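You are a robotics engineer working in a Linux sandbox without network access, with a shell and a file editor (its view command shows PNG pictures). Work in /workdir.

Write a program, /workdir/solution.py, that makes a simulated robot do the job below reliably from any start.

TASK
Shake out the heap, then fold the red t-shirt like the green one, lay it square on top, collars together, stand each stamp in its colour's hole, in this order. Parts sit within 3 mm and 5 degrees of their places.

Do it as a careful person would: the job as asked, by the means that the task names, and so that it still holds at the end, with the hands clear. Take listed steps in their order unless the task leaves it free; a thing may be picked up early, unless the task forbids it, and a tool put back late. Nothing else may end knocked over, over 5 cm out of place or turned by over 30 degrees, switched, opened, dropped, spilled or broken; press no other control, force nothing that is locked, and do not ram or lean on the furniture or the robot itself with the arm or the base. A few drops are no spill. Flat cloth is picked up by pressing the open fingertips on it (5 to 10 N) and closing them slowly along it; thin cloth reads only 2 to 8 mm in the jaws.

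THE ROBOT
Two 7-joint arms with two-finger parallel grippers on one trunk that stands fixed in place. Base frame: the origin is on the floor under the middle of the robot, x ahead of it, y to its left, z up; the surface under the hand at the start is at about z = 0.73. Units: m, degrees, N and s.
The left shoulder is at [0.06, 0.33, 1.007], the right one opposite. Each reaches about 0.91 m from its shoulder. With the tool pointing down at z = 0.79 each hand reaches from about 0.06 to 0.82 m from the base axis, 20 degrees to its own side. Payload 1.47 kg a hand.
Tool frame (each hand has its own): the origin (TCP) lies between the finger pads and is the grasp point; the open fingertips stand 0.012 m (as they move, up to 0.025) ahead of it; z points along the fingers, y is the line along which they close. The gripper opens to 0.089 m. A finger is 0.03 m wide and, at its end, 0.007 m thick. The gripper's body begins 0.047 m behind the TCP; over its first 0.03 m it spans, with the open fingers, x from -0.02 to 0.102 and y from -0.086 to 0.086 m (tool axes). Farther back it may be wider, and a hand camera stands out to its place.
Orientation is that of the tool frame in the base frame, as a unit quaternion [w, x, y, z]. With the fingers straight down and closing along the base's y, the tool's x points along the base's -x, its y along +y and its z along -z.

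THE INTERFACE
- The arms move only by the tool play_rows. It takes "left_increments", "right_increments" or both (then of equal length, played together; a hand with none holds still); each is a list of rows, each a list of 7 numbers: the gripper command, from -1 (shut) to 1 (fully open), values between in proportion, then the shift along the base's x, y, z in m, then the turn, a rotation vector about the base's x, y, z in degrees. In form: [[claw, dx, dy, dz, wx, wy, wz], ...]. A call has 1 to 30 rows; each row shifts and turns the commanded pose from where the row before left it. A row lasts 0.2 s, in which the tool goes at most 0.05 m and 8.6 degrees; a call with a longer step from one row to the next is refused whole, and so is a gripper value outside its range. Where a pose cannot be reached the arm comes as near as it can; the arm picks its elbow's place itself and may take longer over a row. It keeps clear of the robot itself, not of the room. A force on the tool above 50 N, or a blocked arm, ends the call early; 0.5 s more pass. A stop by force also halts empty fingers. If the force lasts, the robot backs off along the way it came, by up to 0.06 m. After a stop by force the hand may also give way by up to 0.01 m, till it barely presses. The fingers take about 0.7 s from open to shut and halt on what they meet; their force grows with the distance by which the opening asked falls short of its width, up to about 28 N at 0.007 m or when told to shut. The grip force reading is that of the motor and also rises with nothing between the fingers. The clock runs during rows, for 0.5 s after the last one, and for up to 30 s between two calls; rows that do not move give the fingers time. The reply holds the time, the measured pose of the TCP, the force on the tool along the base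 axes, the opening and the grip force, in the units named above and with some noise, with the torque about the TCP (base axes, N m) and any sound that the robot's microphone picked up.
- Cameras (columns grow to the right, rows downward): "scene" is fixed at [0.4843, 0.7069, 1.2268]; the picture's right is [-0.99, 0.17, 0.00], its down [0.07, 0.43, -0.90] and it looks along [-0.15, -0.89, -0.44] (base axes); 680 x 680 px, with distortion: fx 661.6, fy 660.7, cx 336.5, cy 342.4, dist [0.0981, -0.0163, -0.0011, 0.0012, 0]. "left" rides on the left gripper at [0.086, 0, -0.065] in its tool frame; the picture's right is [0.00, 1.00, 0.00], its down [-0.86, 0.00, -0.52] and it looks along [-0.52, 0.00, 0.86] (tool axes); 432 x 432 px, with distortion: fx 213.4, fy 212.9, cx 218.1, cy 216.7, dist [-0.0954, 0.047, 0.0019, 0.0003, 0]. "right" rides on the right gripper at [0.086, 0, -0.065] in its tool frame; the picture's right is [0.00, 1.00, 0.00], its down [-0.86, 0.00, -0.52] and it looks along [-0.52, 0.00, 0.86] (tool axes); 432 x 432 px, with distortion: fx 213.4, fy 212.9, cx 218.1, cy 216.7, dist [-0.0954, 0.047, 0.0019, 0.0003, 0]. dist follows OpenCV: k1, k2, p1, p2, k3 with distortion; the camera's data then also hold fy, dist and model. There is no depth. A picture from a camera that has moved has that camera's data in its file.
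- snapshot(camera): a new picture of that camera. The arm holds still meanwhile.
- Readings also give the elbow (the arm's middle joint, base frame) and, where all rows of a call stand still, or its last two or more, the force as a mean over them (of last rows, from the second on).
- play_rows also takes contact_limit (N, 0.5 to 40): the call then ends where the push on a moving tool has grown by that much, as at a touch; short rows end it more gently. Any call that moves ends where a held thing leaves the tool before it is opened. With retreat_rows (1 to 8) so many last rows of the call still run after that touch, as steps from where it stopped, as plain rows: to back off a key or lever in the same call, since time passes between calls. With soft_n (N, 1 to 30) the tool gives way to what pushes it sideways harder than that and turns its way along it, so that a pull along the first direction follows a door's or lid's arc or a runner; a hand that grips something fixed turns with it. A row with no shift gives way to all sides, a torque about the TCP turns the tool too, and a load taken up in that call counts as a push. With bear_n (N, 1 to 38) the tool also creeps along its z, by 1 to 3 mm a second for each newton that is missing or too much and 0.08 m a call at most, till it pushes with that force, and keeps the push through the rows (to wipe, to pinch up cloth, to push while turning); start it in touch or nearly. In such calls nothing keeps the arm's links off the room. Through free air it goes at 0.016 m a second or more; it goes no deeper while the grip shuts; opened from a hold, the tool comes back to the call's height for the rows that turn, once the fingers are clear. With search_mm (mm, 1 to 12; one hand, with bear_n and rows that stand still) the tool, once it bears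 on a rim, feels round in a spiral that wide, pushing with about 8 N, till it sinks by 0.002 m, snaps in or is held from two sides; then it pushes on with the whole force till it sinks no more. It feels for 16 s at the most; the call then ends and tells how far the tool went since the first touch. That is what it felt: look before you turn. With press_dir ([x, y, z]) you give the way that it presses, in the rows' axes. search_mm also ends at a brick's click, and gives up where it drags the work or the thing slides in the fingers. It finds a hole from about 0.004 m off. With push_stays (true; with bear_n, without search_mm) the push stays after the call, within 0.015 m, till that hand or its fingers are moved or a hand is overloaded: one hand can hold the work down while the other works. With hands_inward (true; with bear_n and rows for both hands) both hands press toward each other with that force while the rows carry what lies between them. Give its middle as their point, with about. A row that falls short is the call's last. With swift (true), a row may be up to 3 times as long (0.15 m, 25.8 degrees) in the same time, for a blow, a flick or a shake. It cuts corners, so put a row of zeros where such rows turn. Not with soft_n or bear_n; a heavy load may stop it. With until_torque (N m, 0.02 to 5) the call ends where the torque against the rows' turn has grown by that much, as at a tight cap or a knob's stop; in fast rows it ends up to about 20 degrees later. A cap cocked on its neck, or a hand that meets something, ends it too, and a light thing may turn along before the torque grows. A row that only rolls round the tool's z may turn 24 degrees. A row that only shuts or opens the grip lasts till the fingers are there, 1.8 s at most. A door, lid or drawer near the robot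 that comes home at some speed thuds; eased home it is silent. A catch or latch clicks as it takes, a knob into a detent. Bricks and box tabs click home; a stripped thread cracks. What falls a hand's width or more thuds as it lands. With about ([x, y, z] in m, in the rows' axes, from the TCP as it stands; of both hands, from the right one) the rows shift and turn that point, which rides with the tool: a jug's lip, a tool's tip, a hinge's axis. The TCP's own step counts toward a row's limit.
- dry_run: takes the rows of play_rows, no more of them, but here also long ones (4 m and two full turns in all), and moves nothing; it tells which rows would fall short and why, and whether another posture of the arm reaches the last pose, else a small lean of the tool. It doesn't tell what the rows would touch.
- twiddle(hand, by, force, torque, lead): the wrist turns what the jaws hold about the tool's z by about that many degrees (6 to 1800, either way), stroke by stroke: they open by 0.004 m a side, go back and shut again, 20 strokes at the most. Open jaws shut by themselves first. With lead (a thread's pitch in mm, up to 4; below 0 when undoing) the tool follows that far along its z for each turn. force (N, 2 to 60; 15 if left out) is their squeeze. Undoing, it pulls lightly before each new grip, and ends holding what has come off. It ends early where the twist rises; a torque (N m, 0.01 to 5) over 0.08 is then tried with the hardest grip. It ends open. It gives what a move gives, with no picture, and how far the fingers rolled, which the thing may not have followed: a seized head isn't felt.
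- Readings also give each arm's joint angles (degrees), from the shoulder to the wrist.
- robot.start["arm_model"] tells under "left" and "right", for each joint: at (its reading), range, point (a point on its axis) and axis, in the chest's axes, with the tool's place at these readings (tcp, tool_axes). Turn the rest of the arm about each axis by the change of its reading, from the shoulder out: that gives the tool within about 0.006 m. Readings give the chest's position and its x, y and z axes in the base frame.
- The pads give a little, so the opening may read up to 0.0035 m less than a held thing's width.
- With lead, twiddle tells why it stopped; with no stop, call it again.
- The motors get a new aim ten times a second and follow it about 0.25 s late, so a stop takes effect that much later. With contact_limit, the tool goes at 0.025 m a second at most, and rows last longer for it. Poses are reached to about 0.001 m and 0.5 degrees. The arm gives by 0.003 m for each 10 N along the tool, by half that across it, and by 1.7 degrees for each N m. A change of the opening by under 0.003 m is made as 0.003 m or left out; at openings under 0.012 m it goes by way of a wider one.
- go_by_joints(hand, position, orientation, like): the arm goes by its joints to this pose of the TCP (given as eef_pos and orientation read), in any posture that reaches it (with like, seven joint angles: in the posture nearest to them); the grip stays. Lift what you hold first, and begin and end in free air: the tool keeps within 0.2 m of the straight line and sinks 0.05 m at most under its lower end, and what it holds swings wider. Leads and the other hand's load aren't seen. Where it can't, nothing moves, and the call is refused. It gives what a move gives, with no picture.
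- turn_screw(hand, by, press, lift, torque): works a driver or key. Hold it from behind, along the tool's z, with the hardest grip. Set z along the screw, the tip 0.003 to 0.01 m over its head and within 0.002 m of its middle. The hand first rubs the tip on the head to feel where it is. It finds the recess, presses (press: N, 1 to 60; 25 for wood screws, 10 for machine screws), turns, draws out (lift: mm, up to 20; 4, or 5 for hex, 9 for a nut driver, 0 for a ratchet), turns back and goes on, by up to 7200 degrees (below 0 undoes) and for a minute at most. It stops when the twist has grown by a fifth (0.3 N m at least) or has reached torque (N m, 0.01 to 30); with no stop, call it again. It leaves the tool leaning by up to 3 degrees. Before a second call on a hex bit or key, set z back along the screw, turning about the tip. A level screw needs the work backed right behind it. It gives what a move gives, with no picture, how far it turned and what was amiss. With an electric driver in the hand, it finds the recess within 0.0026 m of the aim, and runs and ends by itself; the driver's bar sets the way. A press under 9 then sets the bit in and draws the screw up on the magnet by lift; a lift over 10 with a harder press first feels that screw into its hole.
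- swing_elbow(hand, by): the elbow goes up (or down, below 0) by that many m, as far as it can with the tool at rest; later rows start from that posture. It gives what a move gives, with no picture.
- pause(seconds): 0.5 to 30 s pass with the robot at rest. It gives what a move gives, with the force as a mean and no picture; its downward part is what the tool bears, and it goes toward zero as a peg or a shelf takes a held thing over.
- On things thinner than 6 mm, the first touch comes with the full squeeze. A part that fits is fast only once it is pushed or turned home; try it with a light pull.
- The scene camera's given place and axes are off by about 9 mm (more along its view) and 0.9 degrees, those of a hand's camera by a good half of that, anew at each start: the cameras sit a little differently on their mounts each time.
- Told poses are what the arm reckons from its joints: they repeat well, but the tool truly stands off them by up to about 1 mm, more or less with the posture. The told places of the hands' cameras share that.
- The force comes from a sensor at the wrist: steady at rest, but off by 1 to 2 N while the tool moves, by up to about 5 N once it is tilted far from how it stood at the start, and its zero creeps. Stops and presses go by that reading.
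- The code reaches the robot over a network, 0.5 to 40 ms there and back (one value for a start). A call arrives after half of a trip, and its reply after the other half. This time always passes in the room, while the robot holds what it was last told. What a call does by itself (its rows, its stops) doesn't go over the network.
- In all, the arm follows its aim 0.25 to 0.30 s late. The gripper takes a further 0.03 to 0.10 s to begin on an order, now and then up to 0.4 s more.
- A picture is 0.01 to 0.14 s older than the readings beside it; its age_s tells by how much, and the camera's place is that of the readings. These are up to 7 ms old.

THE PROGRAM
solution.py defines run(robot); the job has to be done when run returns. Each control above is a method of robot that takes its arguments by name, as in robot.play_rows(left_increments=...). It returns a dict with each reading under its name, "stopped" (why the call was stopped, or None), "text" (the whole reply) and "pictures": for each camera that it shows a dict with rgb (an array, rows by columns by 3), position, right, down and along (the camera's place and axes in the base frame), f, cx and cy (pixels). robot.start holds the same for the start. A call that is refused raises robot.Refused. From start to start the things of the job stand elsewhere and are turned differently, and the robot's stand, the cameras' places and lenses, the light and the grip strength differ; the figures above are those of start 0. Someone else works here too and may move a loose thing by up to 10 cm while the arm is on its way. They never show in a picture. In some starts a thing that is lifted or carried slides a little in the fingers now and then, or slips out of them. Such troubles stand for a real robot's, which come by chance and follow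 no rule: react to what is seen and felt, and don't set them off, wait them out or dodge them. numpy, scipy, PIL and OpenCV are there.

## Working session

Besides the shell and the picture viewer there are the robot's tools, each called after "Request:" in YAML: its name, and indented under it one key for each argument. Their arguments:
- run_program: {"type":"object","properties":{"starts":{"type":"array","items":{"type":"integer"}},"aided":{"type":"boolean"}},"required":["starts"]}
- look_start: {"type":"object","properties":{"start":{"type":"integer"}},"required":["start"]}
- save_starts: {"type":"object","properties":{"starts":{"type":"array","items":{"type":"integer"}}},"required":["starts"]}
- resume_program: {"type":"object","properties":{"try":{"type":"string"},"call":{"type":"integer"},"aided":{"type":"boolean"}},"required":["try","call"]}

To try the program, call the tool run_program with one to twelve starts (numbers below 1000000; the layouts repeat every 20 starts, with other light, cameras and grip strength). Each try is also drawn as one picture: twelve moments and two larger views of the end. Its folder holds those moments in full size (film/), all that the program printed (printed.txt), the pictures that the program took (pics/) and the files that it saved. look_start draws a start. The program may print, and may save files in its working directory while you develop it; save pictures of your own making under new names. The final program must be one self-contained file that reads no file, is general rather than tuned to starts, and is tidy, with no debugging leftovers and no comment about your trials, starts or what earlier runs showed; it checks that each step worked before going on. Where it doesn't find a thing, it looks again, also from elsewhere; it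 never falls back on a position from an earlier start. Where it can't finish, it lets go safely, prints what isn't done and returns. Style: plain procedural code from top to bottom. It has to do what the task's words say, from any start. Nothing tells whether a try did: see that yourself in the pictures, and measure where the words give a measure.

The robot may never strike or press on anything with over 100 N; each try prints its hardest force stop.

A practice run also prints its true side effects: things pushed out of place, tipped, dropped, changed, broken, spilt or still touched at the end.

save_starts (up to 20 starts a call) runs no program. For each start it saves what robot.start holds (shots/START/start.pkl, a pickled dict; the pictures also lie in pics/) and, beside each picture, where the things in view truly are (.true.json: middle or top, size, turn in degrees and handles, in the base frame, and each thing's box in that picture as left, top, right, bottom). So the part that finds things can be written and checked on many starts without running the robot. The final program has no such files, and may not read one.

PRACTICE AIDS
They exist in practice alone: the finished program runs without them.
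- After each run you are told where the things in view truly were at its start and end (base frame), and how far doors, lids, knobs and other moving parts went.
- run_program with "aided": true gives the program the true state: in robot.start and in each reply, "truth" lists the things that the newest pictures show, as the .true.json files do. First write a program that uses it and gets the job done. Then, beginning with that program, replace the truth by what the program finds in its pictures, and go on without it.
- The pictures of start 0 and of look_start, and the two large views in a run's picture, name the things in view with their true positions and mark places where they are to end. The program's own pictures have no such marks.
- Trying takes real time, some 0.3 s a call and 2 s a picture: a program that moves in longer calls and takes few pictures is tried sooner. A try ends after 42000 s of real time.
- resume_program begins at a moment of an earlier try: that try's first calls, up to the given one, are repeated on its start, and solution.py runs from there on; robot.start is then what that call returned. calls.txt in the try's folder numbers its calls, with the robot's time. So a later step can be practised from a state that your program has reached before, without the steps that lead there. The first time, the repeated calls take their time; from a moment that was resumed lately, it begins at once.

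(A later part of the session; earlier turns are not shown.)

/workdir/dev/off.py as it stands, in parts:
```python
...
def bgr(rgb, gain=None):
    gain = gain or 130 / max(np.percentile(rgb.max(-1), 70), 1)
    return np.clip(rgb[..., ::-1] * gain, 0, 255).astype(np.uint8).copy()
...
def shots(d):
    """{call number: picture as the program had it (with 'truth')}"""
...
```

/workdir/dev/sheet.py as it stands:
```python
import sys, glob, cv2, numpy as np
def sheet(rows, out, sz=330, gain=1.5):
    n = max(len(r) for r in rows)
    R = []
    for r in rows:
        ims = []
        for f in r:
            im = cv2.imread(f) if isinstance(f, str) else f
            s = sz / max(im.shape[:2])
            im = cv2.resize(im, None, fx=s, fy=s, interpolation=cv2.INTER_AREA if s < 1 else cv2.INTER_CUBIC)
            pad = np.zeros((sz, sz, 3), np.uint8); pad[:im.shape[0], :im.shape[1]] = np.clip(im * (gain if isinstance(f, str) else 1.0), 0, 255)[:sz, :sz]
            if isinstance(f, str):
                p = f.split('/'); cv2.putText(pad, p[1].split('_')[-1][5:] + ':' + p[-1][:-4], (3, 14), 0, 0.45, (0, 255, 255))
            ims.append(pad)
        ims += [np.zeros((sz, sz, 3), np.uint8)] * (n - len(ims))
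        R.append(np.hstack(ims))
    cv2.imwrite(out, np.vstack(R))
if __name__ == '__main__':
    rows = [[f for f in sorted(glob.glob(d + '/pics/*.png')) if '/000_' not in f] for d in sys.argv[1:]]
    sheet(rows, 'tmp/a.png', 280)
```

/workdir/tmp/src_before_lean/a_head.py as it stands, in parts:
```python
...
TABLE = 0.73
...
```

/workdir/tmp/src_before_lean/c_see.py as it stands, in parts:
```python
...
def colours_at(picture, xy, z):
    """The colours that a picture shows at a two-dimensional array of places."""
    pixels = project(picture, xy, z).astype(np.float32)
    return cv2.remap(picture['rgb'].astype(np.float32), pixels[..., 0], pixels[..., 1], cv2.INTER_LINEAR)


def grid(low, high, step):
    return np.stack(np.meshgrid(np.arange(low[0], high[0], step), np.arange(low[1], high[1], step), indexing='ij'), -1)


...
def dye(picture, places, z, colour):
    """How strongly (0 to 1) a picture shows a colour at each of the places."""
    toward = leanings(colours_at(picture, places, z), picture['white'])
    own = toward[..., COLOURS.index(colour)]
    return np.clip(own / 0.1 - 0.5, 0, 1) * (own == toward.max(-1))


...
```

```bash
cd /workdir; cat src/e_cloth.py
```

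```text
# ---------------------------------------------------------------- handling cloth
#
# A hold is (place, closing direction, route). A route's rows are (x, y, height, turn): where the
# fingertips go after the pinch, how high over the table, and how far the hand has turned by then.

BITE = 0.036
PILE_TILTS = (-14, -7, 0, 7, 14, 24)
NEAT, PASSABLE = 1.0, 1.35
TIME_FOR_SHIRT = 26000


def fingertips_at(xy, height, yaw, lean, width):
    cos, sin = heading(length(lean))
    return at(xy - 0.024 * sin * unit(lean), TABLE + height + 0.024 * cos + 0.012 * sin, yaw, lean, width)


def cloth_way(hand, hold, yaw, tilt, bed):
    """The states of one hand: high over the cloth, coming down on it, shut on it, and along its route."""
    place, _, route = hold
    ahead = heading(yaw)
    lean = np.clip(1.3 * reach_lean(hand, place, TABLE + 0.08) @ ahead - tilt, -35, 35)
    corner = 0.010 * np.clip(lean / 14, -1, 1)
    states = [fingertips_at(place + corner * ahead, height, yaw, lean * ahead, width)
              for height, width in ((0.13, BITE), (0.09, BITE), (bed + 0.024, BITE), (bed, BITE), (bed + 0.012, 0))]
    for *xy, height, turn in route:
        ahead = heading(yaw + turn)
        states.append(fingertips_at(xy + corner * ahead, height, yaw + turn, reach_lean(hand, xy, TABLE + height + 0.024) - tilt * ahead, 0))
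    return np.array(states)


def cloth_plan(options, bed=0.001, slack=45, tilts=(0,)):
    """Of several options, each {hand: hold}, the plan that suits the arms best; or None.

    The fingers close up to `slack` degrees off the hold's direction, or farther off where nothing else works.
    """
    plans = []
    for holds in options:
        ways, costs = {h: [] for h in holds}, {h: [] for h in holds}
        for h, hold in holds.items():
            for off in np.linspace(-slack, slack, 5):
                for yaw in (hold[1] + off - 90, hold[1] + off + 90):
                    for tilt in tilts:
                        ways[h].append(cloth_way(h, hold, yaw, tilt, bed))
                        costs[h].append(3e-4 * abs(off) + 4e-4 * length(ways[h][-1][2, 4:6]))
        room, plan = best_plan(ways, costs)
        note('option', room, state['worth'], {h: (w[3], j.round()) for h, (w, j) in plan.items()})
        if room > 0:
            plans.append((state['worth'], plan, holds))
    if not plans and slack < 40:
        return cloth_plan(options, bed, slack + 18, tilts)
    return max(plans, key=lambda entry: entry[0], default=(0, None, None))[1:]


def legs(plan, part, shifts=None):
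    """The legs of `go` for a slice of a plan's states."""
    ways = {h: way[part] + (shifts[h] if shifts else 0) for h, (way, _) in plan.items()}
    return [dict(zip(ways, states)) for states in zip(*ways.values())]


def holding(hand):
    return state['aim'][hand][6] < 0.001 < reading(hand, 'width')


def pinch(shirt, plan, holds):
    """Pinches the cloth as planned, if it still lies as it was seen; tells whether all hands hold it."""
    if not begin_plan(plan) or not go(*legs(plan, slice(1, 2)), {'rows': 2}):
        return False
    for hand, (place, _, _) in holds.items():
        places = place + grid((-0.03, -0.03), (0.031, 0.031), 0.005)
        to_cloth, to_print = (length(places[..., None, :] - shirt[part]).min(-1, initial=1) for part in ('cloth', 'print'))
        differ = np.mean((shows(snapshot(hand), places, TABLE + 0.004, 'red') != (to_cloth < CELL)) & (to_print > 0.015))
        note('differ', hand, differ)
        if differ > 0.3:
            return False
    near, low, raised = legs(plan, slice(2, 5))
    unloaded = {h: reading(h, 'force')[2] for h in plan}
    if not go(near, dict(low, rows=2)):
        return False
    for _ in range(int((min(s[2] for s in low.values()) - TABLE - 0.02) / 0.0015)):
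        light = [h for h in plan if reading(h, 'force')[2] < unloaded[h] + 2]
        if light:
            go({h: at(z=state['aim'][h][2] - 0.0015) for h in light})
    shut = {h: at(z=state['aim'][h][2] + 0.002, width=0) for h in plan}
    return go(dict(shut, rows=2), {'rows': 2}, raised) and all(holding(h) for h in plan)


def let_go(strokes):
    """Opens the hands, strokes the pinched edge over by each one's shift and leaves."""
    state['held at'] = state['aim'][min(strokes)][:2]
    go({h: at(width=0.028) for h in strokes}, {'rows': 2}, {h: at(state['aim'][h][:2] + shift) for h, shift in strokes.items()})
    go_home(*strokes)


def give_up_hold():
    """After a failed move: lays down on the free part of the table whatever is still held."""
    held = [h for h in HANDS if holding(h)][:1]
    others = [h for h in HANDS if h not in held]
    go({h: at(width=0.04) for h in others}, {'rows': 2})
    go_home(*others)
    for hand in held:
        if state['aim'][hand][2] > TABLE + 0.2 or state['aim'][hand][1] < strip_middle()[1] + 0.04:
            free = state['shirt place'] = work_pose()[:2] - 0.08
            for xy, z in ((state['aim'][hand][:2], 1.25), (free, 1.25), (free, TABLE + 0.08)):
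                go({hand: at(xy, z, None, reach_lean(hand, xy, z))})
        go({hand: at(width=0.04)}, {'rows': 2})
        go_home(hand)


def across_hands():
    return angle(state['aim']['left'][:2] - state['aim']['right'][:2])


def shake(hands):
    direction = heading(across_hands() - 90 if len(hands) == 2 else 50)
    strokes = [dict({h: at(state['aim'][h][:2] + side * direction) for h in hands}, step=0.14) for side in (0.05, -0.05, 0.05, -0.05, 0)]
    return go(*strokes, {'rows': 10 if len(hands) == 2 else 1}, swift=True)


def handle(shirt, options, goal, hang=0, stretch=0.0, stroke=0.025, **planning):
    """Pinches the shirt and takes it along the best of the options' routes, which leave it near `goal`.

    With `hang`, so many rows of the route come after the shirt is stretched and shaken.
    Tells whether that went well; gives None where the arms can follow none of the routes.
    """
    plan, holds = cloth_plan(options, **planning)
    if plan is None:
        return None
    done = pinch(shirt, plan, holds)
    if done:
        state['shirt place'] = goal
    done = done and go(*legs(plan, slice(5, -hang or None)))
    if done and stretch:
        go(dict({h: at(state['aim'][h][:2] + side * stretch * heading(across_hands())) for h, side in zip(HANDS, (1, -1))}, step=0.005), contact_limit=2.5)
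        note('stretched', length(state['aim']['left'][:2] - state['aim']['right'][:2]))
    if done and hang:
        shifts = {h: np.r_[(state['aim'][h] - way[-hang - 1])[:2], np.zeros(5)] for h, (way, _) in plan.items()}
        done = all(holding(h) for h in plan) and shake(plan) and go(*legs(plan, slice(-hang, None), shifts))
    if not done or not all(holding(h) for h in plan):
        give_up_hold()
        return False
    let_go({h: stroke * unit(route[-1][:2] - route[-2][:2]) for h, (_, _, route) in holds.items()})
    return True


# ---------------------------------------------------------------- spreading the shirt

def inward(shirt, tip):
    """The direction in which the cloth lies from a place on its rim."""
    return unit(shirt['cloth'][length(shirt['cloth'] - tip) < 0.035].mean(0) - tip)


def edge_hold(shirt, tip, route, depth=0.013):
    """A hold on the rim, whose route is given for the rim's place."""
    way_in = inward(shirt, tip)
    route = np.array(route, float)
    route[:, :2] += depth * heading(angle(way_in) + route[:, 3])
    return tip + depth * way_in, angle(way_in), route


def farthest(shirt, place):
    return shirt['rim'][np.argmax(length(shirt['rim'] - place))]


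def nearest(shirt, place):
    return shirt['rim'][np.argmin(length(shirt['rim'] - place))]


def shake_into_rope(shirt, tips):
    """Shakes the shirt by one of some places on its rim and lays it down as a long rope."""
    end = np.array([0.46, work_pose()[1] + 0.32])
    start = end - (0.04, 0.53)
    holds = [edge_hold(shirt, tip, [(*(2 * tip + start) / 3, 0.2, 0), (*start, 0.52, 0), (*(end - (0, 0.05)), 0.05, 0), (*end, 0.02, 0)]) for tip in tips]
    return handle(shirt, [{'left': hold} for hold in holds], end - (0, 0.21), hang=2, bed=0.003, slack=60)


def hang_and_lay(shirt, pairs, hanging, stretch, first, last, aside=0.0, stroke=0.025):
    """Lifts the shirt by a pair of places (left, right), stretches and shakes it, and draws it out on the table.

    `hanging` is how far it hangs down; it is drawn out from `first` to `last` along the work area's first axis.
    """
    options, work, drop = [], work_pose(), hanging + 0.025
    high, start, low, end = placed(work, np.c_[(0.5 * first, first, last - 0.07 * np.sign(last), last), [aside] * 4])
    for left, right in pairs:
        middle, half, line = (left + right) / 2, length(left - right) / 2, angle(left - right)
        turn = wrap(work[2] - line)
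        stations = [(middle + (high - middle) * share, 0.06 + (drop - 0.06) * share, turn * share) for share in np.linspace(0, 1, 5)]
        stations += [(start, drop - 0.02, turn), (low, 0.05, turn), (end, 0.010, turn)]
        routes = [[(*(centre + side * half * heading(line + by)), height, by) for centre, height, by in stations] for side in (1, -1)]
        if abs(turn) < 130:
            options.append({h: edge_hold(shirt, tip, route) for h, tip, route in zip(HANDS, (left, right), routes)})
    return handle(shirt, options, work[:2], hang=3, stretch=stretch, stroke=stroke, bed=0.002)


def over_tray(shirt):
    return np.sum(np.abs(local(tray_pose(), shirt['cloth'])).max(1) < 0.15) > 150


def take_off_tray(shirt):
    """Lifts the shirt off the tray by its middle and lays it on the free part of the table."""
    place, free = shirt['cloth'][np.argmin(length(shirt['cloth'] - shirt['cloth'].mean(0)))], work_pose()[:2] - (0.06, 0.08)
    route = np.array([(*place, 0.2, 0), (*place, 0.42, 0), (*(free - (0, 0.08)), 0.42, 0), (*free, 0.05, 0)])
    return handle(shirt, [{hand: (place, 0, route)} for hand in HANDS], free, bed=0.029, slack=72)


def outermost(shirt, ahead):
    """The two places on the rim that lie farthest to the left and right, `ahead` along the work area's first axis."""
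    return [shirt['rim'][np.argmax(local(work_pose(), shirt['rim']) @ (ahead, side))] for side in (1, -1)]


def apex_and_end(shirt):
    """For a shirt that was laid by two far corners: the corner that trailed, and the nearer of the two."""
    ends = outermost(shirt, 0.5)
    apex = shirt['rim'][np.argmin(shirt['rim'] @ heading(angle(ends[0] - ends[1]) - 90))]
    return apex, min(ends, key=lambda end: abs(length(end - apex) - 0.3))


def both_ways(a, b):
    return [(a, b), (b, a)]


def spreading_steps(shirt, history):
    """The steps that may spread the shirt further, the most promising first."""
    area, hems, collar, last = shirt['area'], shirt['hems'], shirt['collar'] is not None, history[-1]
    fresh = {step: step != last and history[-4:].count(step) < 2 for step in ('side', 'hem', 'shoulders')}
    to_turn_over = len(shirt['print']) > 300 and history[-2:] != ['side'] * 2
    fitting = {'tray': over_tray(shirt),
               'side': (area > 0.115 and collar and 1 in hems or area > 0.09 and shirt['misfit'] < 0.007) and (fresh['side'] or to_turn_over),
               'hem': len(hems) == 2 and (area > 0.11 or last == 'diagonal') and fresh['hem'],
               'shoulders': collar and (area > 0.095 or last == 'diagonal') and fresh['shoulders'],
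               'tail': last in ('corner', 'shoulders') and 0.28 < length(np.subtract(*outermost(shirt, -1.25))) < 0.35,
               'corner': last == 'diagonal' and area > 0.045,
               'diagonal': history[-2:] == ['rope'] * 2,
               'rope': True,
               'any rope': True}
    return [step for step, fits in fitting.items() if fits]


def spreading_step(shirt, step):
    """Takes one step; tells whether it went well, or gives None where the arms can't take it."""
    if step == 'tray':
        return take_off_tray(shirt)
    if step == 'side':
        return hang_and_lay(shirt, [[nearest(shirt, placed(shirt['pose'], point)) for point in (HEM, SLEEVE)]], 0.41, 0.012, -0.27, 0.15, stroke=0.045)
    if step == 'hem':
        return hang_and_lay(shirt, both_ways(*(nearest(shirt, hem) for hem in shirt['hems'].values())), 0.43, 0.025, 0.295, -0.175)
    if step == 'shoulders':
        pair = [nearest(shirt, placed(shirt['collar'], SHOULDER * (side, 1))) for side in (1, -1)]
        return hang_and_lay(shirt, both_ways(*pair), 0.40, 0.012, -0.22, 0.22)
    if step == 'tail':
        return hang_and_lay(shirt, both_ways(*outermost(shirt, -1.25)), 0.44, 0.025, -0.24, 0.24)
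    if step == 'corner':
        return hang_and_lay(shirt, both_ways(*apex_and_end(shirt)), 0.44, 0.04, -0.24, 0.24)
    tip = farthest(shirt, state.get('held at', shirt['cloth'].mean(0)))
    if step == 'diagonal':
        return hang_and_lay(shirt, [(farthest(shirt, tip), tip)], 0.31, 0.04, -0.215, 0.135, aside=0.04)
    return shake_into_rope(shirt, [tip] if step == 'rope' else shirt['rim'][::len(shirt['rim']) // 4])


def lies_spread(shirt):
    """Tells whether the shirt lies flat and face down in the work area, with its collar toward the tray.

    Its far edge and sleeve may be turned back a little.
    """
    work, pose = work_pose(), shirt['pose']
    in_place = abs(wrap(pose[2] - work[2] + 183)) < 14 and length(placed(pose, CHEST) - work[:2]) < 0.13
    across, far = local(pose, shirt['rim'])[:, 0], edges(shirt, pose, np.linspace(0.03, 0.21, 4))[1]
    note('SIDES', across.max(), across.min(), far)
    flat = shirt['misfit'] < 0.007 and across.max() > 0.225 and across.min() < -0.15 and np.abs(far - 0.143).max() < 0.03
    return in_place and flat and len(shirt['print']) < 300


def spread_shirt():
    """Shakes the shirt out till it lies spread; gives it as it lies then, or None."""
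    history = ['']
    for _ in range(20):
        shirt = see_shirt()
        if shirt is None:
            return None
        survey(shirt)
        note('SHIRT', len(history) - 1, history[-1], 'area', shirt['area'], 'print', len(shirt['print']), shirt['pose'], 'misfit', shirt['misfit'], 'hems', list(shirt['hems']), 'collar', shirt['collar'] is not None)
        if history[-1] == 'side' and lies_spread(shirt):
            return shirt
        for step in spreading_steps(shirt, history):
            done = spreading_step(shirt, step)
            note('STEP', step.replace(' ', '_'), done)
            if done is not None:
                history.append(step.split()[-1] if done else 'failed')
                break
    return None


# ---------------------------------------------------------------- folding

def fold_side(shirt, pose, side, creases):
    """Folds one side, with its sleeve, over onto the back: so far from the middle line at the hem and at the cuff."""
    holds = []
    for point, way_in, crease in zip((HEM + (0, 0.017), CUFF), ((-1, 0), (-1, -0.1)), creases):
        way_in = unit(placed(pose, np.multiply(way_in, (side, 1))) - pose[:2])
        place = nearest(shirt, placed(pose, point * (side, 1))) + 0.011 * way_in
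        across, up = local(pose, place) * (side, 1)
        radius = 0.9 * (across - crease)
        route = [(*placed(pose, (side * (across - radius + (radius - 0.012) * cos), up)), 0.016 + 0.8 * (radius - 0.02) * sin, 0)
                 for cos, sin in heading(np.array([40, 75, 110, 145, 180]))]
        holds.append((place, angle(way_in), np.array(route)))
    return handle(shirt, [dict(zip(HANDS, holds))], placed(pose, CHEST), slack=30)


def end_of(shirt, toward, inset):
    """The pose of the middle of one end of the narrow shirt, two places to hold as seen from there, and the shirt's length."""
    box, size = box_of(shirt, toward)
    sides = edges(shirt, box, [size[1] / 2 - 0.036])[:, 0]
    end = np.r_[placed(box, ((sides[0] - sides[1]) / 2, size[1] / 2)), box[2]]
    rim, half = local(end, shirt['rim']), max(sides.mean() - 0.014, 0.064)
    depth = np.mean([rim[np.abs(rim[:, 0] - across) < 0.004, 1].max(initial=-0.03) for across in (half, -half)])
    return end, np.array([(half, depth - inset), (-half, depth - inset)]), size[1]


def end_holds(end, places, stations):
    """The holds that take two places (left, right) on an end, as seen from that end, along some stations.

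    A station is (x, y, height, turn) for the middle of that end.
    """
    return {hand: (placed(end, place), end[2], np.array([(*placed((x, y, end[2] + turn), place), height, turn) for x, y, height, turn in stations]))
            for hand, place in zip(HANDS, places)}


def fold_in_half(shirt, toward):
    """Draws the narrow shirt within reach by its shoulders and lays them over onto its hem."""
    end, places, span = end_of(shirt, toward, 0.015)
    draw = max(min(placed(end, (0, -span))[1] - 0.26, end[1] - strip_middle()[1] + 0.04) / 0.94, -0.035)
    stations = [(*placed(end, (across, up)), height, 0) for across, up, height in
                ((0, draw / 2, 0.08), (0, draw, 0.12), (-0.003, draw - 0.10, 0.105), (-0.006, draw - 0.19, 0.085),
                 (-0.009, draw - 0.295, 0.065), (-0.012, draw - 0.364, 0.028))]
    note('HALF', 'M', 0.025, end, places.ravel(), span, draw)
    return handle(shirt, [end_holds(end, pair, stations) for pair in both_ways(*places)], placed(end, (0, draw - 0.29)), slack=16, tilts=PILE_TILTS)


def carry_to_pile(shirt, toward, green):
    """Lifts the folded shirt by its fold and lays it on the green one, its collar first."""
    end, places, _ = end_of(shirt, toward, 0.011)
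    pile, half = green['pose'], green['size'][1] / 2
    turn = wrap(pile[2] + 180 - end[2])
    free = np.array([max(placed(pile, (0, half - 0.01))[0], 0.4), max(end[1], strip_middle()[1] + 0.12)])
    stations = [(*(end[:2] + (free - end[:2]) * share), height, turn * by)
                for share, by, height in ((0.1, 0, 0.10), (0.4, 0.3, 0.21), (0.7, 0.65, 0.28), (1, 1, 0.30))]
    stations += [(*placed(pile, (across, half + ahead)), height, turn) for across, ahead, height in
                 ((-0.035, 0.011, 0.30), (-0.006, 0.011, 0.295), (0.006, 0.011, 0.285), (0.006, 0.011, 0.265), (0.006, 0.011, 0.24),
                  (0.006, 0.011, 0.24), (0.005, -0.048, 0.195), (0.003, -0.155, 0.10), (0.002, 0.007 - 2 * half, 0.045))]
    return handle(shirt, [end_holds(end, places, stations)], pile[:2], bed=0.004, slack=16, tilts=PILE_TILTS)


def make_fold(shirt, fold, *arguments):
    """Makes a fold, anew where the pinch missed; gives the shirt as it lies then, or None."""
    for _ in range(3):
        before = len(shirt['cloth'])
        done = fold(shirt, *arguments)
        note('STEP', fold.__name__.replace('fold_side', 'fold').replace('fold_in_half', 'half'), done)
        shirt = None if done is None else see_shirt()
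        if shirt is None or len(shirt['cloth']) < 0.9 * before:
            return shirt
    return None


def fold_sides(shirt, width):
    """Folds the far side and then the near one onto the back; gives the narrow shirt if it came out straight and so wide, or None."""
    pose, ups = shirt['pose'], np.linspace(0.02, 0.38, 7)
    far, near = width / 2 - np.array([(0.003, 0.017), (0.003, 0.010)])
    shirt = make_fold(shirt, fold_side, pose, -1, far)
    if shirt is None:
        return None
    pose, misfit = align(shirt, pose)
    off = edges(shirt, pose, ups)[1] - np.linspace(*far, len(ups))
    note('FOLDED', 1, pose, misfit, off)
    if misfit > 0.009 or np.abs(off).max() > 0.02:
        return None
    shirt = make_fold(shirt, fold_side, pose, 1, near)
    if shirt is None:
        return None
    off = edges(shirt, pose, ups).sum(0) - np.linspace(*(far + near), len(ups))
    note('FOLDED', 2, box_of(shirt, pose[2]), off, len(shirt['print']))
    return shirt if np.abs(off).max() < 0.025 and abs(box_of(shirt, pose[2])[1][1] - NECK[1]) < 0.025 else None


def lies_folded(shirt, toward, green):
    """Tells whether the shirt lies on the table in about the green one's size, with its print up."""
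    size = box_of(shirt, toward)[1]
    note('FOLDED', 3, box_of(shirt, toward), len(shirt['print']))
    return np.abs(size - green['size']).max() < 0.03 and len(shirt['print']) > 0.45 * len(green['print']) and not over_tray(shirt)


def untidiness(red, green, pile):
    """How far the red shirt is from lying neatly on the green one, which lies at `pile`; up to 1 is neat."""
    rim, size = local(pile, red['rim']), green['size'] + 0.009
    beyond = np.r_[rim.max(0), -rim.min(0)] - np.tile(size, 2) / 2
    prints = local(pile, red['print'].mean(0)) - local(green['pose'], green['print'].mean(0))
    faults = [np.abs(beyond).max() / 0.014,
              np.abs(red['size'] - size).max() / 0.017,
              abs(wrap(red['pose'][2] - pile[2])) / 4,
              (1 - len(red['cloth']) * CELL ** 2 / red['size'].prod()) / 0.135,
              np.abs((local(pile, red['collar']) - (0, size[1] / 2)) / (0.02, 0.032)).max(),
              length(prints) / 0.022,
              (beyond[1] - prints[1]) / 0.013,
              (1 - len(red['print']) / len(green['print'])) / 0.4]
    note('LAID', np.round(faults, 2), beyond, red['size'], prints)
    return max(faults)


def lay_on_pile(shirt, toward):
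    """Lays the folded shirt on the green one; gives how untidily it lies there, or None if it doesn't."""
    for _ in range(3):
        green = shirt and find_tray() and see_pile('green')
        if not green or not lies_folded(shirt, toward, green):
            return None
        tray = tray_pose()
        note('PILE', green['pose'], green['size'])
        done = carry_to_pile(shirt, toward, green)
        note('STEP', 'pile', done)
        if done is None:
            return None
        if done:
            red = find_tray() and see_pile('red')
            pile = np.r_[placed(tray_pose(), local(tray, green['pose'][:2])), green['pose'][2] + tray_pose()[2] - tray[2]]
            return red and untidiness(red, green, pile)
        shirt = see_shirt()
    return None


def fold_shirt():
    """Spreads and folds the shirt and lays it on the green one, anew till it lies there neatly.

    Gives how untidily it lies there in the end, or None if it doesn't.
    """
    deadline = time.time() + TIME_FOR_SHIRT
    for patience in range(14):
        note('ROUND', patience)
        spread = spread_shirt()
        green = spread and find_tray() and see_pile('green')
        narrow = green and fold_sides(spread, green['size'][0])
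        folded = narrow and make_fold(narrow, fold_in_half, spread['pose'][2])
        fault = folded and lay_on_pile(folded, spread['pose'][2])
        if fault and fault < min(NEAT + 0.05 * patience, PASSABLE) or time.time() > deadline:
            break
    return fault
```

```bash
cd /workdir; cat src/f_stamps.py src/g_main.py dev/wrap.py dev/film.py dev/m_full.py dev/steps.sh
```

```text
# ---------------------------------------------------------------- the stamps
#
# A stamp is (place, axis): where its middle is, and the direction from its foot to its knob.

PROFILE = np.array([(0.005, 0.0105), (0.038, 0.011), (0.042, 0.009), (0.048, 0.011), (0.053, 0.011), (0.059, 0.0065)])
UP = np.array([0, 0, 1.0])
CARRY_Z = TABLE + 0.13
STANDING_Z = TABLE + 0.052
LYING_Z = TABLE + 0.027


def match_stamp(picture, colour, place, axis):
    """How well a picture shows a stamp with this axis near a place, and just where."""
    z, step, reach = TABLE + (STAMP_HEIGHT / 2 if axis[2] else STAMP_RADIUS), 0.0005, 0.012
    circle = heading(np.arange(0, 360, 15)) @ np.linalg.svd([axis])[2][1:]
    surface = (PROFILE[:, :1, None] - STAMP_HEIGHT / 2) * axis + PROFILE[:, 1:, None] * circle
    for _ in range(2):
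        rays = np.r_[place, z] + surface - picture['place']
        shadow = picture['place'][:2] + rays[..., :2] * (z - picture['place'][2]) / rays[..., 2:]
        low, high = shadow.min((0, 1)) - 0.005, shadow.max((0, 1)) + 0.005
        inside = np.zeros(grid(low, high, step).shape[:2], np.uint8)
        for part in np.round(8 * (np.concatenate([shadow[:-1], shadow[1:]], 1) - low)[..., ::-1] / step).astype(np.int32):
            cv2.fillConvexPoly(inside, cv2.convexHull(part), 1, shift=3)
        outside = cv2.dilate(inside, cv2.getStructuringElement(cv2.MORPH_ELLIPSE, (15, 15))) - inside
        view = dye(picture, grid(low - reach, high + reach, step), z, colour)
        scores = cv2.matchTemplate(np.float32(view), np.float32(inside / inside.sum() - outside / outside.sum()), cv2.TM_CCORR)
        place = place - reach + step * np.argwhere(scores > scores.max() - 0.02).mean(0)
    return scores.max(), place, axis


def stamp_in(picture, colour, around, span):
    """The stamp of a colour that stands or lies near a place; or None."""
    places = grid(np.array(around) - span, np.array(around) + span, CELL)
    matches = []
    for patch in patches(shows(picture, places, TABLE + 0.02, colour)):
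        points = places[patch]
        on_strip = np.all(np.abs(local(tray_pose(), points.mean(0)) - (-0.117, 0)) < (0.015, 0.14))
        if 0.0002 < len(points) * CELL ** 2 < 0.003 and not on_strip:
            line = np.r_[np.linalg.eigh(np.cov(points.T))[1][:, 1], 0]
            matches += [match_stamp(picture, colour, points.mean(0), axis) for axis in (UP, line, -line)]
    best = max(matches, key=lambda match: match[0] + 0.03 * match[2][2], default=(0,))
    note('match', colour, [round(float(m[0]), 2) for m in matches])
    return best[1:] if best[0] > 0.4 else None


def yaws_tried(stamp):
    """The yaws with which the hand has already gone for a stamp at this place."""
    return np.array([s[3] for s in state['grips'] if length(s[:2] - stamp[0]) < 0.02])


def find_stamps(colours):
    """The stamps of these colours that are on the table."""
    found = {}
    for shift in ((0, 0), (0, 0.14), (0.08, -0.08), (-0.2, 0.3), (0.12, 0.3)):
        picture = look('right', beside_tray() + shift, TABLE, 0.42)
        for colour in colours if picture else ():
            found[colour] = found.get(colour) or stamp_in(picture, colour, beside_tray() + shift, 0.25)
        if all(map(found.get, colours)):
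            break
    for colour, stamp in found.items():
        picture = stamp and (not stamp[1][2] or len(yaws_tried(stamp))) and look('right', stamp[0], TABLE, 0.2)
        found[colour] = picture and stamp_in(picture, colour, stamp[0], 0.06) or stamp
    return {colour: stamp for colour, stamp in found.items() if stamp}


def in_its_hole(picture, colour):
    """Tells whether a hole shows its ring's colour, and about as brightly."""
    places = state['rings'][colour] + np.array([0.003, 0.006, 0.016])[:, None, None] * heading(np.arange(0, 360, 20))
    brightness = np.median(colours_at(picture, places, STRIP_Z).max(-1), 1)
    return shows(picture, places[:2], STRIP_Z, colour).mean() > 0.5 and brightness[0] > 0.7 * brightness[2]


def sight_in():
    """Takes out what is left of the right camera's offset, from a ring as seen from two opposite sides."""
    hole, row = state['rings']['yellow'], tray_pose()[2]
    ways = [filled(at(hole, CLEAR_Z, yaw, (0, 0), WIDE), at(z=CARRY_Z - 0.02), at(yaw=yaw + turn)) for yaw in (row, row + 180) for turn in (-180, 180)]
    room, plan = best_plan({'right': ways})
    sightings = []
    if room > 0 and begin_plan(plan):
        for s in plan['right'][0][1:]:
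            picture = go({'right': s}, {'rows': 2}) and snapshot('right')
            sightings.append(ring_near(picture, hole) if picture else None)
        note('sight in', room, sightings)
        if all(seen is not None for seen in sightings):
            state['mount']['right'][:3] += picture['axes'] @ np.r_[(sightings[0] - sightings[1]) / 2, 0]
    go_home('right')


def crowding(place, yaw, half_width, obstacles):
    """The cost of how near the open fingers come to other things."""
    beyond = np.abs(local((*place, yaw), obstacles)) - (half_width, 0.017)
    return 3 * max(0.012 - length(np.maximum(beyond, 0)).min(initial=1), 0)


def stamp_way(place, low, yaw, tilt, width, goal, goal_low, goal_yaw, goal_tilt):
    """High up, in sight of the stamp, over it, at it, up again, round the tray's corner, over the goal and at the goal."""
    goal_yaw = yaw + wrap(goal_yaw - yaw)
    start, end = local(tray_pose(), np.array([place, goal]))
    corner, beside = placed(tray_pose(), [(min(start[0], -0.19), min(start[1], 0.23)), (min(end[0], -0.19), end[1])])
    high = at(place - 0.04 * (tilt > -20) * heading(yaw), CARRY_Z + 0.03, yaw, min(tilt, 0) * heading(yaw), width)
    return filled(high, at(z=STANDING_Z + 0.055), at(place, lean=tilt * heading(yaw)), at(z=low), at(z=CARRY_Z), at(corner),
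                  at(beside, None, goal_yaw, goal_tilt * heading(goal_yaw)), at(goal), at(z=goal_low))


def take_stamp(colour, stamp, ways, costs):
    """Grips a stamp and carries it over the goal of the best of the ways; gives that way, or None."""
    tried = yaws_tried(stamp)
    costs = [cost + 2e-5 * abs(way[-1, 3] - way[0, 3]) + 0.01 * np.sum(np.abs(wrap(way[0, 3] - tried)) < 25) for way, cost in zip(ways, costs)]
    room, plan = best_plan({'right': ways}, {'right': costs}, wary=0.34)
    way = plan['right'][0][1:]
    state['grips'].append(way[2].copy())
    note('stamp', colour, stamp, room, way[1], way[-1], plan['right'][1].round())
    if room < 0 or not begin_plan(plan) or not go({'right': way[0]}, {'rows': 2}):
        return None
    seen = stamp_in(snapshot('right'), colour, stamp[0], 0.06)
    note('close look', seen)
    if seen is not None and length(seen[0] - stamp[0]) < 0.012 and abs(seen[1] @ stamp[1]) > 0.97:
        way[1:4, :2] += seen[0] - stamp[0]
    elif seen is None or length(seen[0] - stamp[0]) > 0.02 or not len(tried):
        return None
    if not go({'right': way[1]}):
        return None
    if not go({'right': way[2], 'step': 0.02}, contact_limit=5):
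        if stamp[1][2]:
            return None
        # A fallen stamp may lean on something, and is then taken higher up.
        way[[2, -1], 2] += state['aim']['right'][2] + 0.002 - way[2, 2]
        go({'right': way[2]})
    if go({'right': at(width=0)}) and np.abs(reading('right', 'width') - (2 * STAMP_RADIUS, STAMP_HEIGHT)).min() < 0.006:
        if go(*[{'right': np.r_[s[:6], 0], 'step': 0.035} for s in way[3:-1]], {'rows': 2}) and holding('right'):
            return way
    if holding('right'):
        put_back(way)
    return None


def lower_stamp(z):
    """Lowers the held stamp till it touches; gives how far over the expected height the hand then is."""
    go({'right': at(z=z + 0.03)})
    go({'right': at(z=z - 0.008), 'step': 0.005}, contact_limit=3)
    return reading('right', 'eef_pos')[2] - z


def release_stamp():
    go({'right': at(width=reading('right', 'width') + 0.016), 'rows': 3}, {'rows': 2}, {'right': at(z=CARRY_Z), 'step': 0.03})


def put_back(way):
    if state['aim']['right'][2] > STANDING_Z + 0.002:
        back = way[3:-1][:1 + np.argmin(length(way[3:-1, :2] - state['aim']['right'][:2]))][::-1]
        if go({'right': at(z=CARRY_Z)}, *[{'right': np.r_[s[:6], 0], 'step': 0.035} for s in back]):
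            lower_stamp(way[2, 2])
    release_stamp()


def free_place():
    return placed(tray_pose(), (-0.27, 0.14))


def raise_stamp(colour, stamp, obstacles):
    """Brings a fallen stamp a step on: to the free table with its knob toward the arm, and there upright."""
    place, line = stamp[0], angle(stamp[1])
    free = free_place()
    inward_yaw = angle(shoulder('right')[:2] - free) + 25
    if length(place - free) < 0.06 and abs(wrap(line - inward_yaw)) < 30:
        goals = [(placed(tray_pose(), spot), line + turn) for spot in ((-0.27, 0.06), (-0.35, 0.07), (-0.23, -0.02)) for turn in range(-150, 180, 30)]
        ways = [stamp_way(place + 0.011 * heading(line), LYING_Z, line, -60, 0.04, goal, TABLE + 0.039, yaw, 30) for goal, yaw in goals]
        costs = [max(0.13 - length(obstacles - goal).min(initial=1), 0) for goal, _ in goals]
    else:
        obstacles = np.r_[obstacles, placed(tray_pose(), along(0.145 * np.array([(1, 1), (1, -1), (-1, -1), (-1, 1), (1, 1)])))]
        grips = [(place + shift * heading(line + turn), line + turn, width, tilt) for turn, width in ((0, 0.036), (180, 0.036), (90, 0.072), (-90, 0.072))
                 for shift in (0, -0.008, 0.008) for tilt in (0, -15, 15)]
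        ways = [stamp_way(spot, LYING_Z + 2e-4 * abs(tilt), yaw, tilt, width, free, LYING_Z, yaw - line + inward_yaw, tilt) for spot, yaw, width, tilt in grips]
        costs = [crowding(spot, yaw, width / 2 + 0.015, obstacles) * (width / 0.036) ** 2 + 0.2 * width + 0.3 * length(spot - place) + 2e-4 * abs(tilt)
                 for spot, yaw, width, tilt in grips]
    way = take_stamp(colour, stamp, ways, costs)
    if way is not None:
        lower_stamp(way[-1, 2])
        release_stamp()
    return way is not None


def seat_stamp(colour, stamp, obstacles):
    """Stands an upright stamp in its hole; tells whether it went straight in."""
    hole, row = state['rings'][colour], tray_pose()[2]
    grips = [(yaw, tilt, end) for yaw in range(0, 360, 15) for tilt in (0, -12, 12, -24, 24) for end in (row, row + 180)]
    ways = [stamp_way(stamp[0], STANDING_Z, yaw, tilt, 0.044, hole, STANDING_Z + 0.004, end, tilt) for yaw, tilt, end in grips]
    way = take_stamp(colour, stamp, ways, [crowding(stamp[0], yaw, 0.036, obstacles) + 3e-5 * tilt ** 2 for yaw, tilt, _ in grips])
    if way is None:
        return False
    picture = snapshot('right')
    seen = ring_near(picture, hole)
    note('hole', hole, seen)
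    if seen is None or shows(picture, seen + 0.016 * heading(np.arange(0, 360, 20))[None], STRIP_Z, colour).mean() < 0.5:
        put_back(way)
        return False
    state['rings'] = {name: ring + seen - hole for name, ring in state['rings'].items()}
    go({'right': at(seen, way[-1, 2] + 0.03)}, {'rows': 2})
    note('off', reading('right', 'eef_pos')[:2] - seen)
    go({'right': at(2 * seen - reading('right', 'eef_pos')[:2])})
    over = lower_stamp(way[-1, 2])
    note('depth', over)
    straight_in = over < 0.004
    if not straight_in:
        search = {'search_mm': 6} if over > 0.016 else {}
        call('play_rows', right_increments=[[-1, 0, 0, 0, 0, 0, 0]] * 6, bear_n=8, press_dir=[0, 0, -1], **search)
        state['aim']['right'] = measured('right', state['aim']['right'])
        over = reading('right', 'eef_pos')[2] - way[-1, 2]
        note('depth', over)
    if over > 0.008:
        put_back(way)
    else:
        release_stamp()
    return straight_in


def stand_stamps():
    """Stands the stamps in their holes, from the near end of the row on; gives the colours that are still out."""
    missing, failures = COLOURS[::-1], []
    for attempt in range(24):
        picture = find_tray()
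        if picture is None:
            break
        missing = [colour for colour in COLOURS[::-1] if not in_its_hole(picture, colour)]
        stamps = find_stamps(missing) if missing else {}
        note('stamps', missing, stamps)
        if not stamps:
            break
        if attempt == 0:
            sight_in()
        rank = {colour: failures.count(colour) // 2 + (0 if axis[2] else 0.1 + length(place - free_place())) for colour, (place, axis) in stamps.items()}
        for colour in sorted(rank, key=rank.get):
            stamp = stamps.pop(colour)
            circle = STAMP_RADIUS * heading(np.arange(0, 360, 30))
            obstacles = np.reshape([place + shift * axis[:2] + circle for place, axis in stamps.values() for shift in (-0.017, 0.017)], (-1, 2))
            done = seat_stamp(colour, stamp, obstacles) if stamp[1][2] else raise_stamp(colour, stamp, obstacles)
            go_home('right')
            if not done:
                failures.append(colour)
            if not done or not stamp[1][2]:
                break
    return missing


# ---------------------------------------------------------------- the job

def get_ready(robot):
    """Brings both hands home, finds the tray and the wall and sets the cameras right."""
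    start = robot.start
    state.update(robot=robot, reply=start, model=start['arm_model'], chest=np.array(start['chest position']),
                 mount={h: np.zeros(6) for h in HANDS}, white={}, grips=[])
    state['aim'] = {h: measured(h, at(yaw=0, width=WIDE)) for h in HANDS}
    state['wall'] = shoulder('right')[1] - 0.15
    for hand, side in zip(HANDS, (-1, 1)):
        unwind = 40 * side * np.sign(reading(hand, 'joint angles')[6])
        go({hand: at(HOME[hand][:2], HOME[hand][2], state['aim'][hand][3] + unwind)})
    for hand in HANDS[::-1]:
        if not any(('rings' in state and tries == 0 or find_tray()) and calibrate(hand) for tries in range(3)):
            return False
    state['wall'] = find_wall()
    note('wall', state['wall'])
    return True


def run(robot):
    if not get_ready(robot):
        print('Not done: the tray with its holes was not found, so the shirt and the stamps were left as they are.')
        return
    fault = fold_shirt()
    if fault is None:
        print('Not done: the red t-shirt does not lie folded on the green one, so the stamps were left as they are.')
        return
    missing = stand_stamps()
    if fault > PASSABLE:
        print('Not done: the red t-shirt lies on the green one, but not neatly.')
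    if missing:
        print('Not done: these stamps are not in their holes:', ', '.join(missing))
    if fault <= PASSABLE and not missing:
        print('Done: the red t-shirt lies folded on the green one and the stamps stand in their holes.')
# ================= development only
import pickle as _pickle
np.set_printoptions(precision=4, suppress=True, linewidth=250)
def note(*a):
    with open('log.txt', 'a') as f:
        print('  *', *[round(v, 4) if isinstance(v, float) else v for v in a], file=f)
class Logged:
    def __init__(s, robot):
        s.robot, s.start, s.Refused, s.n, s.t, s.truth = robot, robot.start, robot.Refused, 0, robot.start.get('t', 0), {}
        s.keep(robot.start)
        note('began', time.time())
    def keep(s, r):
        for th in r.get('truth', []):
            s.truth[th['name']] = th
    def __getattr__(s, name):
        def f(**kw):
            t = time.time()
            try:
                r = getattr(s.robot, name)(**kw)
            except s.Refused as e:
                note('REFUSED', name, e); raise
            s.n += 1
            s.keep(r)
            with open('calls.pkl', 'ab') as o:
                _pickle.dump((name, kw, {k: v for k, v in r.items() if k != 'pictures'}, {k: state.get(k) for k in ('mount', 'white', 'wall', 'rings')}), o)
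            with open('log.txt', 'a') as o:
                if 't' in r:
                    n = max([len(v) for k, v in kw.items() if k.endswith('increments')] + [0])
                    print('#%d %s n=%d t=%.1f dt=%.1f real=%.0f' % (s.n, name, n, r['t'], r['t'] - s.t, time.time() - t),
                          *[f"| {h[0]} {np.array(r[h+'_eef_pos'])} w={r[h+'_width']} F={r[h+'_force']} J={np.round(r[h+'_joint angles']).astype(int).tolist()}"
                            for h in HANDS if kw.get('hand') == h or h + '_increments' in kw], file=o)
                    s.t = r['t']
                    for line in r['text'].split('\n'):
                        if not line.startswith(('t:', 'left_', 'right_', 'chest', 'left joints allow', 'right joints allow')):
                            print('   >', line, file=o)
                else:
                    print('#%d SNAP %s' % (s.n, kw.get('camera')), file=o)
            return r
        return f
def guarded(job, robot):
    import traceback
    robot = Logged(robot)
    try:
        job(robot)
    except Exception:
        note('CRASH', traceback.format_exc()); print('CRASH', traceback.format_exc()[-300:])
    note('ended', time.time())
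def peek(tag, *cameras):
    for camera in cameras or ('scene',):
        note('PEEK', tag)
        state['robot'].snapshot(camera=camera)
_let_go, _shake, _see, _pile = let_go, shake, see_shirt, see_pile
def let_go(strokes):
    peek('held')
    _let_go(strokes)
def shake(hands):
    done = _shake(hands)
    peek('hang')
    return done
def truth():
    t = state['robot'].truth.get('red t-shirt')
    note('TRUE', t and {k: v for k, v in t.items() if k not in ('name', 'box')})
def see_shirt():
    shirt = _see()
    note('SEEN', 'shirt'); truth()
    return shirt
def see_pile(tint):
    pile = _pile(tint)
    note('SEEN', tint); truth()
    return pile
_run = run
def run(robot):
    guarded(_run, robot)
#!/bin/bash
for d in runs/$1_start*; do echo "== ${d##*start}: $(grep -h '\* STEP\|\* ROUND\|\* LAID\|\* began\|\* ended\|CRASH\|REFUSED' $d/log.txt | awk '$2=="began"{t=$3;next} $2=="ended"{printf "[%d s]", $3-t;next} $2=="ROUND"{printf "| ";next} $2=="LAID"{printf "LAID ";next} $2!="STEP"{printf "%s ",$2;next} {printf "%s%s ", $3, ($4=="True"?"":($4=="None"?"(n)":"(X)"))}')"; done
```

```bash
cd /workdir; grep -h "match green" runs/025_start*/log.txt | head -60; grep -n -B3 -A25 "stamp green" runs/025_start149/log.txt | cut -c1-220 | head -70
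```

```text
  * match green [0.67, 0.35, 0.35]
  * match green [0.76, 0.67, 0.67]
  * match green [0.68, 0.37, 0.36]
  * match green [0.7, 0.37, 0.37]
  * match green [0.73, 0.71, 0.71]
  * match green [0.64, 0.29, 0.29]
  * match green [0.63, 0.65, 0.65]
  * match green [0.25, 0.32, 0.32, 0.56, 0.38, 0.38, 0.27, 0.28, 0.28]
  * match green [0.55, 0.51, 0.51]
  * match green [0.54, 0.35, 0.35]
  * match green [0.75, 0.64, 0.62]
  * match green [0.26, 0.36, 0.36, 0.66, 0.36, 0.35, 0.15, 0.17, 0.18]
  * match green [0.66, 0.36, 0.36, 0.29, 0.32, 0.32, 0.28, 0.38, 0.36, 0.16, 0.18, 0.18]
  * match green [0.79, 0.72, 0.71]
  * match green [0.51, 0.33, 0.33]
  * match green [0.74, 0.75, 0.75]
  * match green [0.56, 0.35, 0.35]
  * match green [0.8, 0.72, 0.74]
  * match green [0.78, 0.37, 0.38]
  * match green [0.73, 0.36, 0.36]
  * match green [0.8, 0.67, 0.67]
  * match green [0.24, 0.45, 0.45, 0.56, 0.32, 0.32]
  * match green [0.44, 0.35, 0.34]
  * match green [0.63, 0.38, 0.37, 0.23, 0.18, 0.18]
  * match green [0.75, 0.65, 0.65]
  * match green [0.7, 0.34, 0.34]
  * match green [0.69, 0.67, 0.67]
1658-#1108 play_rows n=8 t=1792.4 dt=2.7 real=2 | r [ 0.2974 -0.1282  0.8603] w=0.0377 F=[-0.1, -0.3, 0.0] J=[153, 28, -119, 147, 34, 64, 9]
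1659-#1109 play_rows n=2 t=1793.3 dt=0.9 real=0 | r [ 0.2972 -0.1283  0.8704] w=0.0377 F=[0.0, -0.5, -0.1] J=[154, 30, -120, 146, 34, 66, 9]
1660-#1110 go_by_joints n=0 t=1796.9 dt=3.6 real=2 | r [ 0.5206 -0.27    1.1207] w=0.0377 F=[-0.1, -0.1, -0.1] J=[23, -2, -15, 94, 0, 88, 8]
1661:  * stamp green (array([ 0.6008, -0.1363]), array([0., 0., 1.])) 0.0333 [  0.6008  -0.1363   0.837  105.      -3.1058  11.5911   0.044 ] [  0.3436  -0.1278   0.786  179.9734 -12.       0.0056   0.044 ] [ 70.  55. -7
1662-#1111 play_rows n=1 t=1799.3 dt=2.4 real=1 | r [ 0.5207 -0.2701  1.1202] w=0.0445 F=[-0.2, -0.2, -0.3] J=[23, -2, -15, 94, 0, 88, 8]
1663-#1112 go_by_joints n=0 t=1801.2 dt=1.9 real=1 | r [ 0.6113 -0.175   0.8898] w=0.0445 F=[-0.2, -0.4, 0.1] J=[70, 52, -76, 95, 52, 75, 60]
1664-#1113 play_rows n=4 t=1802.5 dt=1.3 real=1 | r [ 0.6112 -0.1748  0.8369] w=0.0445 F=[-0.1, -0.4, 0.0] J=[68, 55, -71, 98, 55, 70, 58]
1665-#1114 SNAP right
1666-  * match green [0.44, 0.35, 0.34]
1667-  * close look (array([ 0.599 , -0.1312]), array([0., 0., 1.]))
1668-#1115 play_rows n=2 t=1803.6 dt=1.1 real=1 | r [ 0.5992 -0.1306  0.8377] w=0.0445 F=[-0.2, -0.4, -0.3] J=[66, 51, -66, 97, 61, 74, 57]
1669-#1116 play_rows n=3 t=1806.3 dt=2.7 real=1 | r [ 0.5991 -0.1314  0.7822] w=0.0445 F=[-0.3, -0.3, -0.2] J=[64, 56, -62, 98, 66, 69, 54]
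1670-#1117 play_rows n=1 t=1807.5 dt=1.2 real=1 | r [ 0.5991 -0.1316  0.782 ] w=0.0221 F=[-0.4, -0.5, 0.1] J=[64, 56, -62, 98, 66, 69, 54]
1671-#1118 play_rows n=21 t=1812.2 dt=4.7 real=3 | r [ 0.3434 -0.1275  0.8601] w=0.0221 F=[0.2, -0.4, -0.3] J=[134, 26, -105, 140, 34, 64, 5]
1672-#1119 SNAP right
1673-  * hole [ 0.3436 -0.1278] [ 0.3436 -0.1283]
1674-#1120 play_rows n=3 t=1813.3 dt=1.1 real=1 | r [ 0.3433 -0.128   0.8163] w=0.0221 F=[-0.1, -0.3, -0.2] J=[123, 22, -91, 142, 35, 55, 6]
1675-  * off [-0.0003  0.0003]
1676-#1121 play_rows n=1 t=1814.0 dt=0.7 real=0 | r [ 0.3438 -0.1287  0.8166] w=0.0221 F=[-0.1, -0.2, 0.0] J=[123, 22, -91, 142, 35, 55, 5]
1677-#1122 play_rows n=1 t=1814.7 dt=0.7 real=0 | r [ 0.3437 -0.1287  0.8165] w=0.0221 F=[-0.1, -0.2, -0.2] J=[123, 22, -91, 142, 35, 55, 5]
1678-#1123 play_rows n=8 t=1816.1 dt=1.4 real=4 | r [ 0.3438 -0.1283  0.8036] w=0.0221 F=[-0.4, -0.5, 0.4] J=[118, 22, -85, 142, 36, 53, 5]
1679-   > stopped in row 4 (right hand): the force on the tool changed by as much as was asked; the commanded pose now lies on the row's line, as far along as the tool got
1680-  * depth 0.0176
1681-#1124 play_rows n=6 t=1830.7 dt=14.6 real=36 | r [ 0.3368 -0.127   0.7848] w=0.0216 F=[-0.2, -0.1, 0.4] J=[113, 21, -78, 144, 38, 49, 4]
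1682-   > the right tool went since the first touch: [-0.0073, 0.0011, -0.0185]
1683-   > stopped in row 6 (right hand): it sank and bears again, or is held from two sides; the commanded pose is now the measured one
1684-  * depth -0.0012
1685-#1125 play_rows n=8 t=1833.2 dt=2.5 real=1 | r [ 0.3378 -0.1268  0.8607] w=0.0377 F=[0.2, 0.1, 0.2] J=[137, 25, -107, 141, 33, 63, 7]
1686-#1126 play_rows n=2 t=1834.1 dt=0.9 real=0 | r [ 0.3371 -0.1271  0.87  ] w=0.0377 F=[0.1, -0.1, -0.1] J=[138, 26, -109, 140, 33, 65, 7]
```

```bash
cd /workdir; ls runs/025_start149/pics | tail -30; cat dev/off.py | head -50; grep -h -A2 "match" runs/025_start*/log.txt | grep -B1 "close look" | grep match | awk '{print $3,$4}' | tr -d '[,' | sort -k2 -n | head -20
```

```text
934_left.json
934_left.png
940_left.json
940_left.png
941_right.json
941_right.png
947_scene.json
947_scene.png
949_scene.json
949_scene.png
957_left.json
957_left.png
961_left.json
961_left.png
967_left.json
967_left.png
968_right.json
968_right.png
975_scene.json
975_scene.png
977_scene.json
977_scene.png
985_left.json
985_left.png
991_left.json
991_left.png
992_right.json
992_right.png
998_scene.json
998_scene.png
"""Offline access to the program's functions and to saved pictures."""
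import sys, glob, json, pickle, os
sys.path.insert(0, '/workdir/dev')
import numpy as np, cv2
np.set_printoptions(precision=4, suppress=True, linewidth=220)
def note(*a, **k): pass
for _f in sorted(glob.glob('/workdir/src/*.py')):
    exec(compile(open(_f).read(), _f, 'exec'))
from sheet import sheet
def load(path, mount=np.zeros(6)):
    path = path[:-4] if path.endswith('.png') else path
    p = json.load(open(path + '.json'))
    p = {k: (np.array(v) if isinstance(v, list) else v) for k, v in p.items()}
    p['rgb'] = cv2.imread(path + '.png')[:, :, ::-1].copy()
    p['told'] = p['position'], np.array([p['right'], p['down'], p['along']])
    return corrected(p, mount)
def bgr(rgb, gain=None):
    gain = gain or 130 / max(np.percentile(rgb.max(-1), 70), 1)
    return np.clip(rgb[..., ::-1] * gain, 0, 255).astype(np.uint8).copy()
def calls(d):
    f = open(d + '/calls.pkl', 'rb'); out = []
    while True:
        try: out.append(pickle.load(f))
        except EOFError: return out
def shots(d):
    """{call number: picture as the program had it (with 'truth')}"""
    cs = calls(d); files = [f for f in sorted(glob.glob(d + '/pics/*.png'), key=lambda f: int(os.path.basename(f).split('_')[0])) if '/000_' not in f]
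    out = {}
    snaps = [(i + 1, c) for i, c in enumerate(cs) if c[0] == 'snapshot']
    for (n, c), f in zip(snaps, files):
        cam = c[1]['camera']; st = c[3]
        p = load(f, st['mount'].get(cam, np.zeros(6))); p['white'] = (st['white'] or {}).get(cam); p['cam'] = cam
        p['truth'] = {t['name']: t for t in c[2].get('truth', [])}; p['rings'] = st['rings']
        out[n] = p
    return out
def use_model(k):
    st = pickle.load(open(f'/workdir/shots/{k % 20}/start.pkl', 'rb'))
    state.update(reply=st, model=st['arm_model'], chest=np.array(st['chest position']), wall=-0.48 - 0.2 * (k % 20 == 13))
    state['aim'] = {h: measured(h, at(yaw=0, width=WIDE)) for h in HANDS}
    return st
green 0.44
green 0.55
yellow 0.55
orange 0.6
red 0.6
blue 0.62
blue 0.63
green 0.63
yellow 0.64
blue 0.65
blue 0.68
green 0.69
yellow 0.71
green 0.73
purple 0.73
yellow 0.73
green 0.74
orange 0.74
green 0.75
green 0.75
```

```bash
cd /workdir; cat > tmp/g1.py <<'EOF'
import sys; sys.path.insert(0,'/workdir/dev')
from off import *
out=[]
for d,n,col,pl in (('runs/025_start149',1114,'green',(0.6008,-0.1363)),):
    S=shots(d); p=S[n]
    im=bgr(p['rgb']); 
    im=cv2.resize(im,None,fx=2,fy=2)
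    places=grid(np.array(pl)-0.06,np.array(pl)+0.06,0.0005)
    v=colours_at(p,places,TABLE+0.028); dy=dye(p,places,TABLE+0.028,col)
    a=cv2.resize(bgr(v),(432,432)); b=cv2.resize(np.uint8(dy*255),(432,432))
    cv2.imwrite('tmp/a.png',np.hstack([im,np.vstack([a,cv2.cvtColor(b,cv2.COLOR_GRAY2BGR)])]))
    print(p['white'])
EOF
python3 tmp/g1.py
```

```text
[146.7891 143.7656 129.3984]
```

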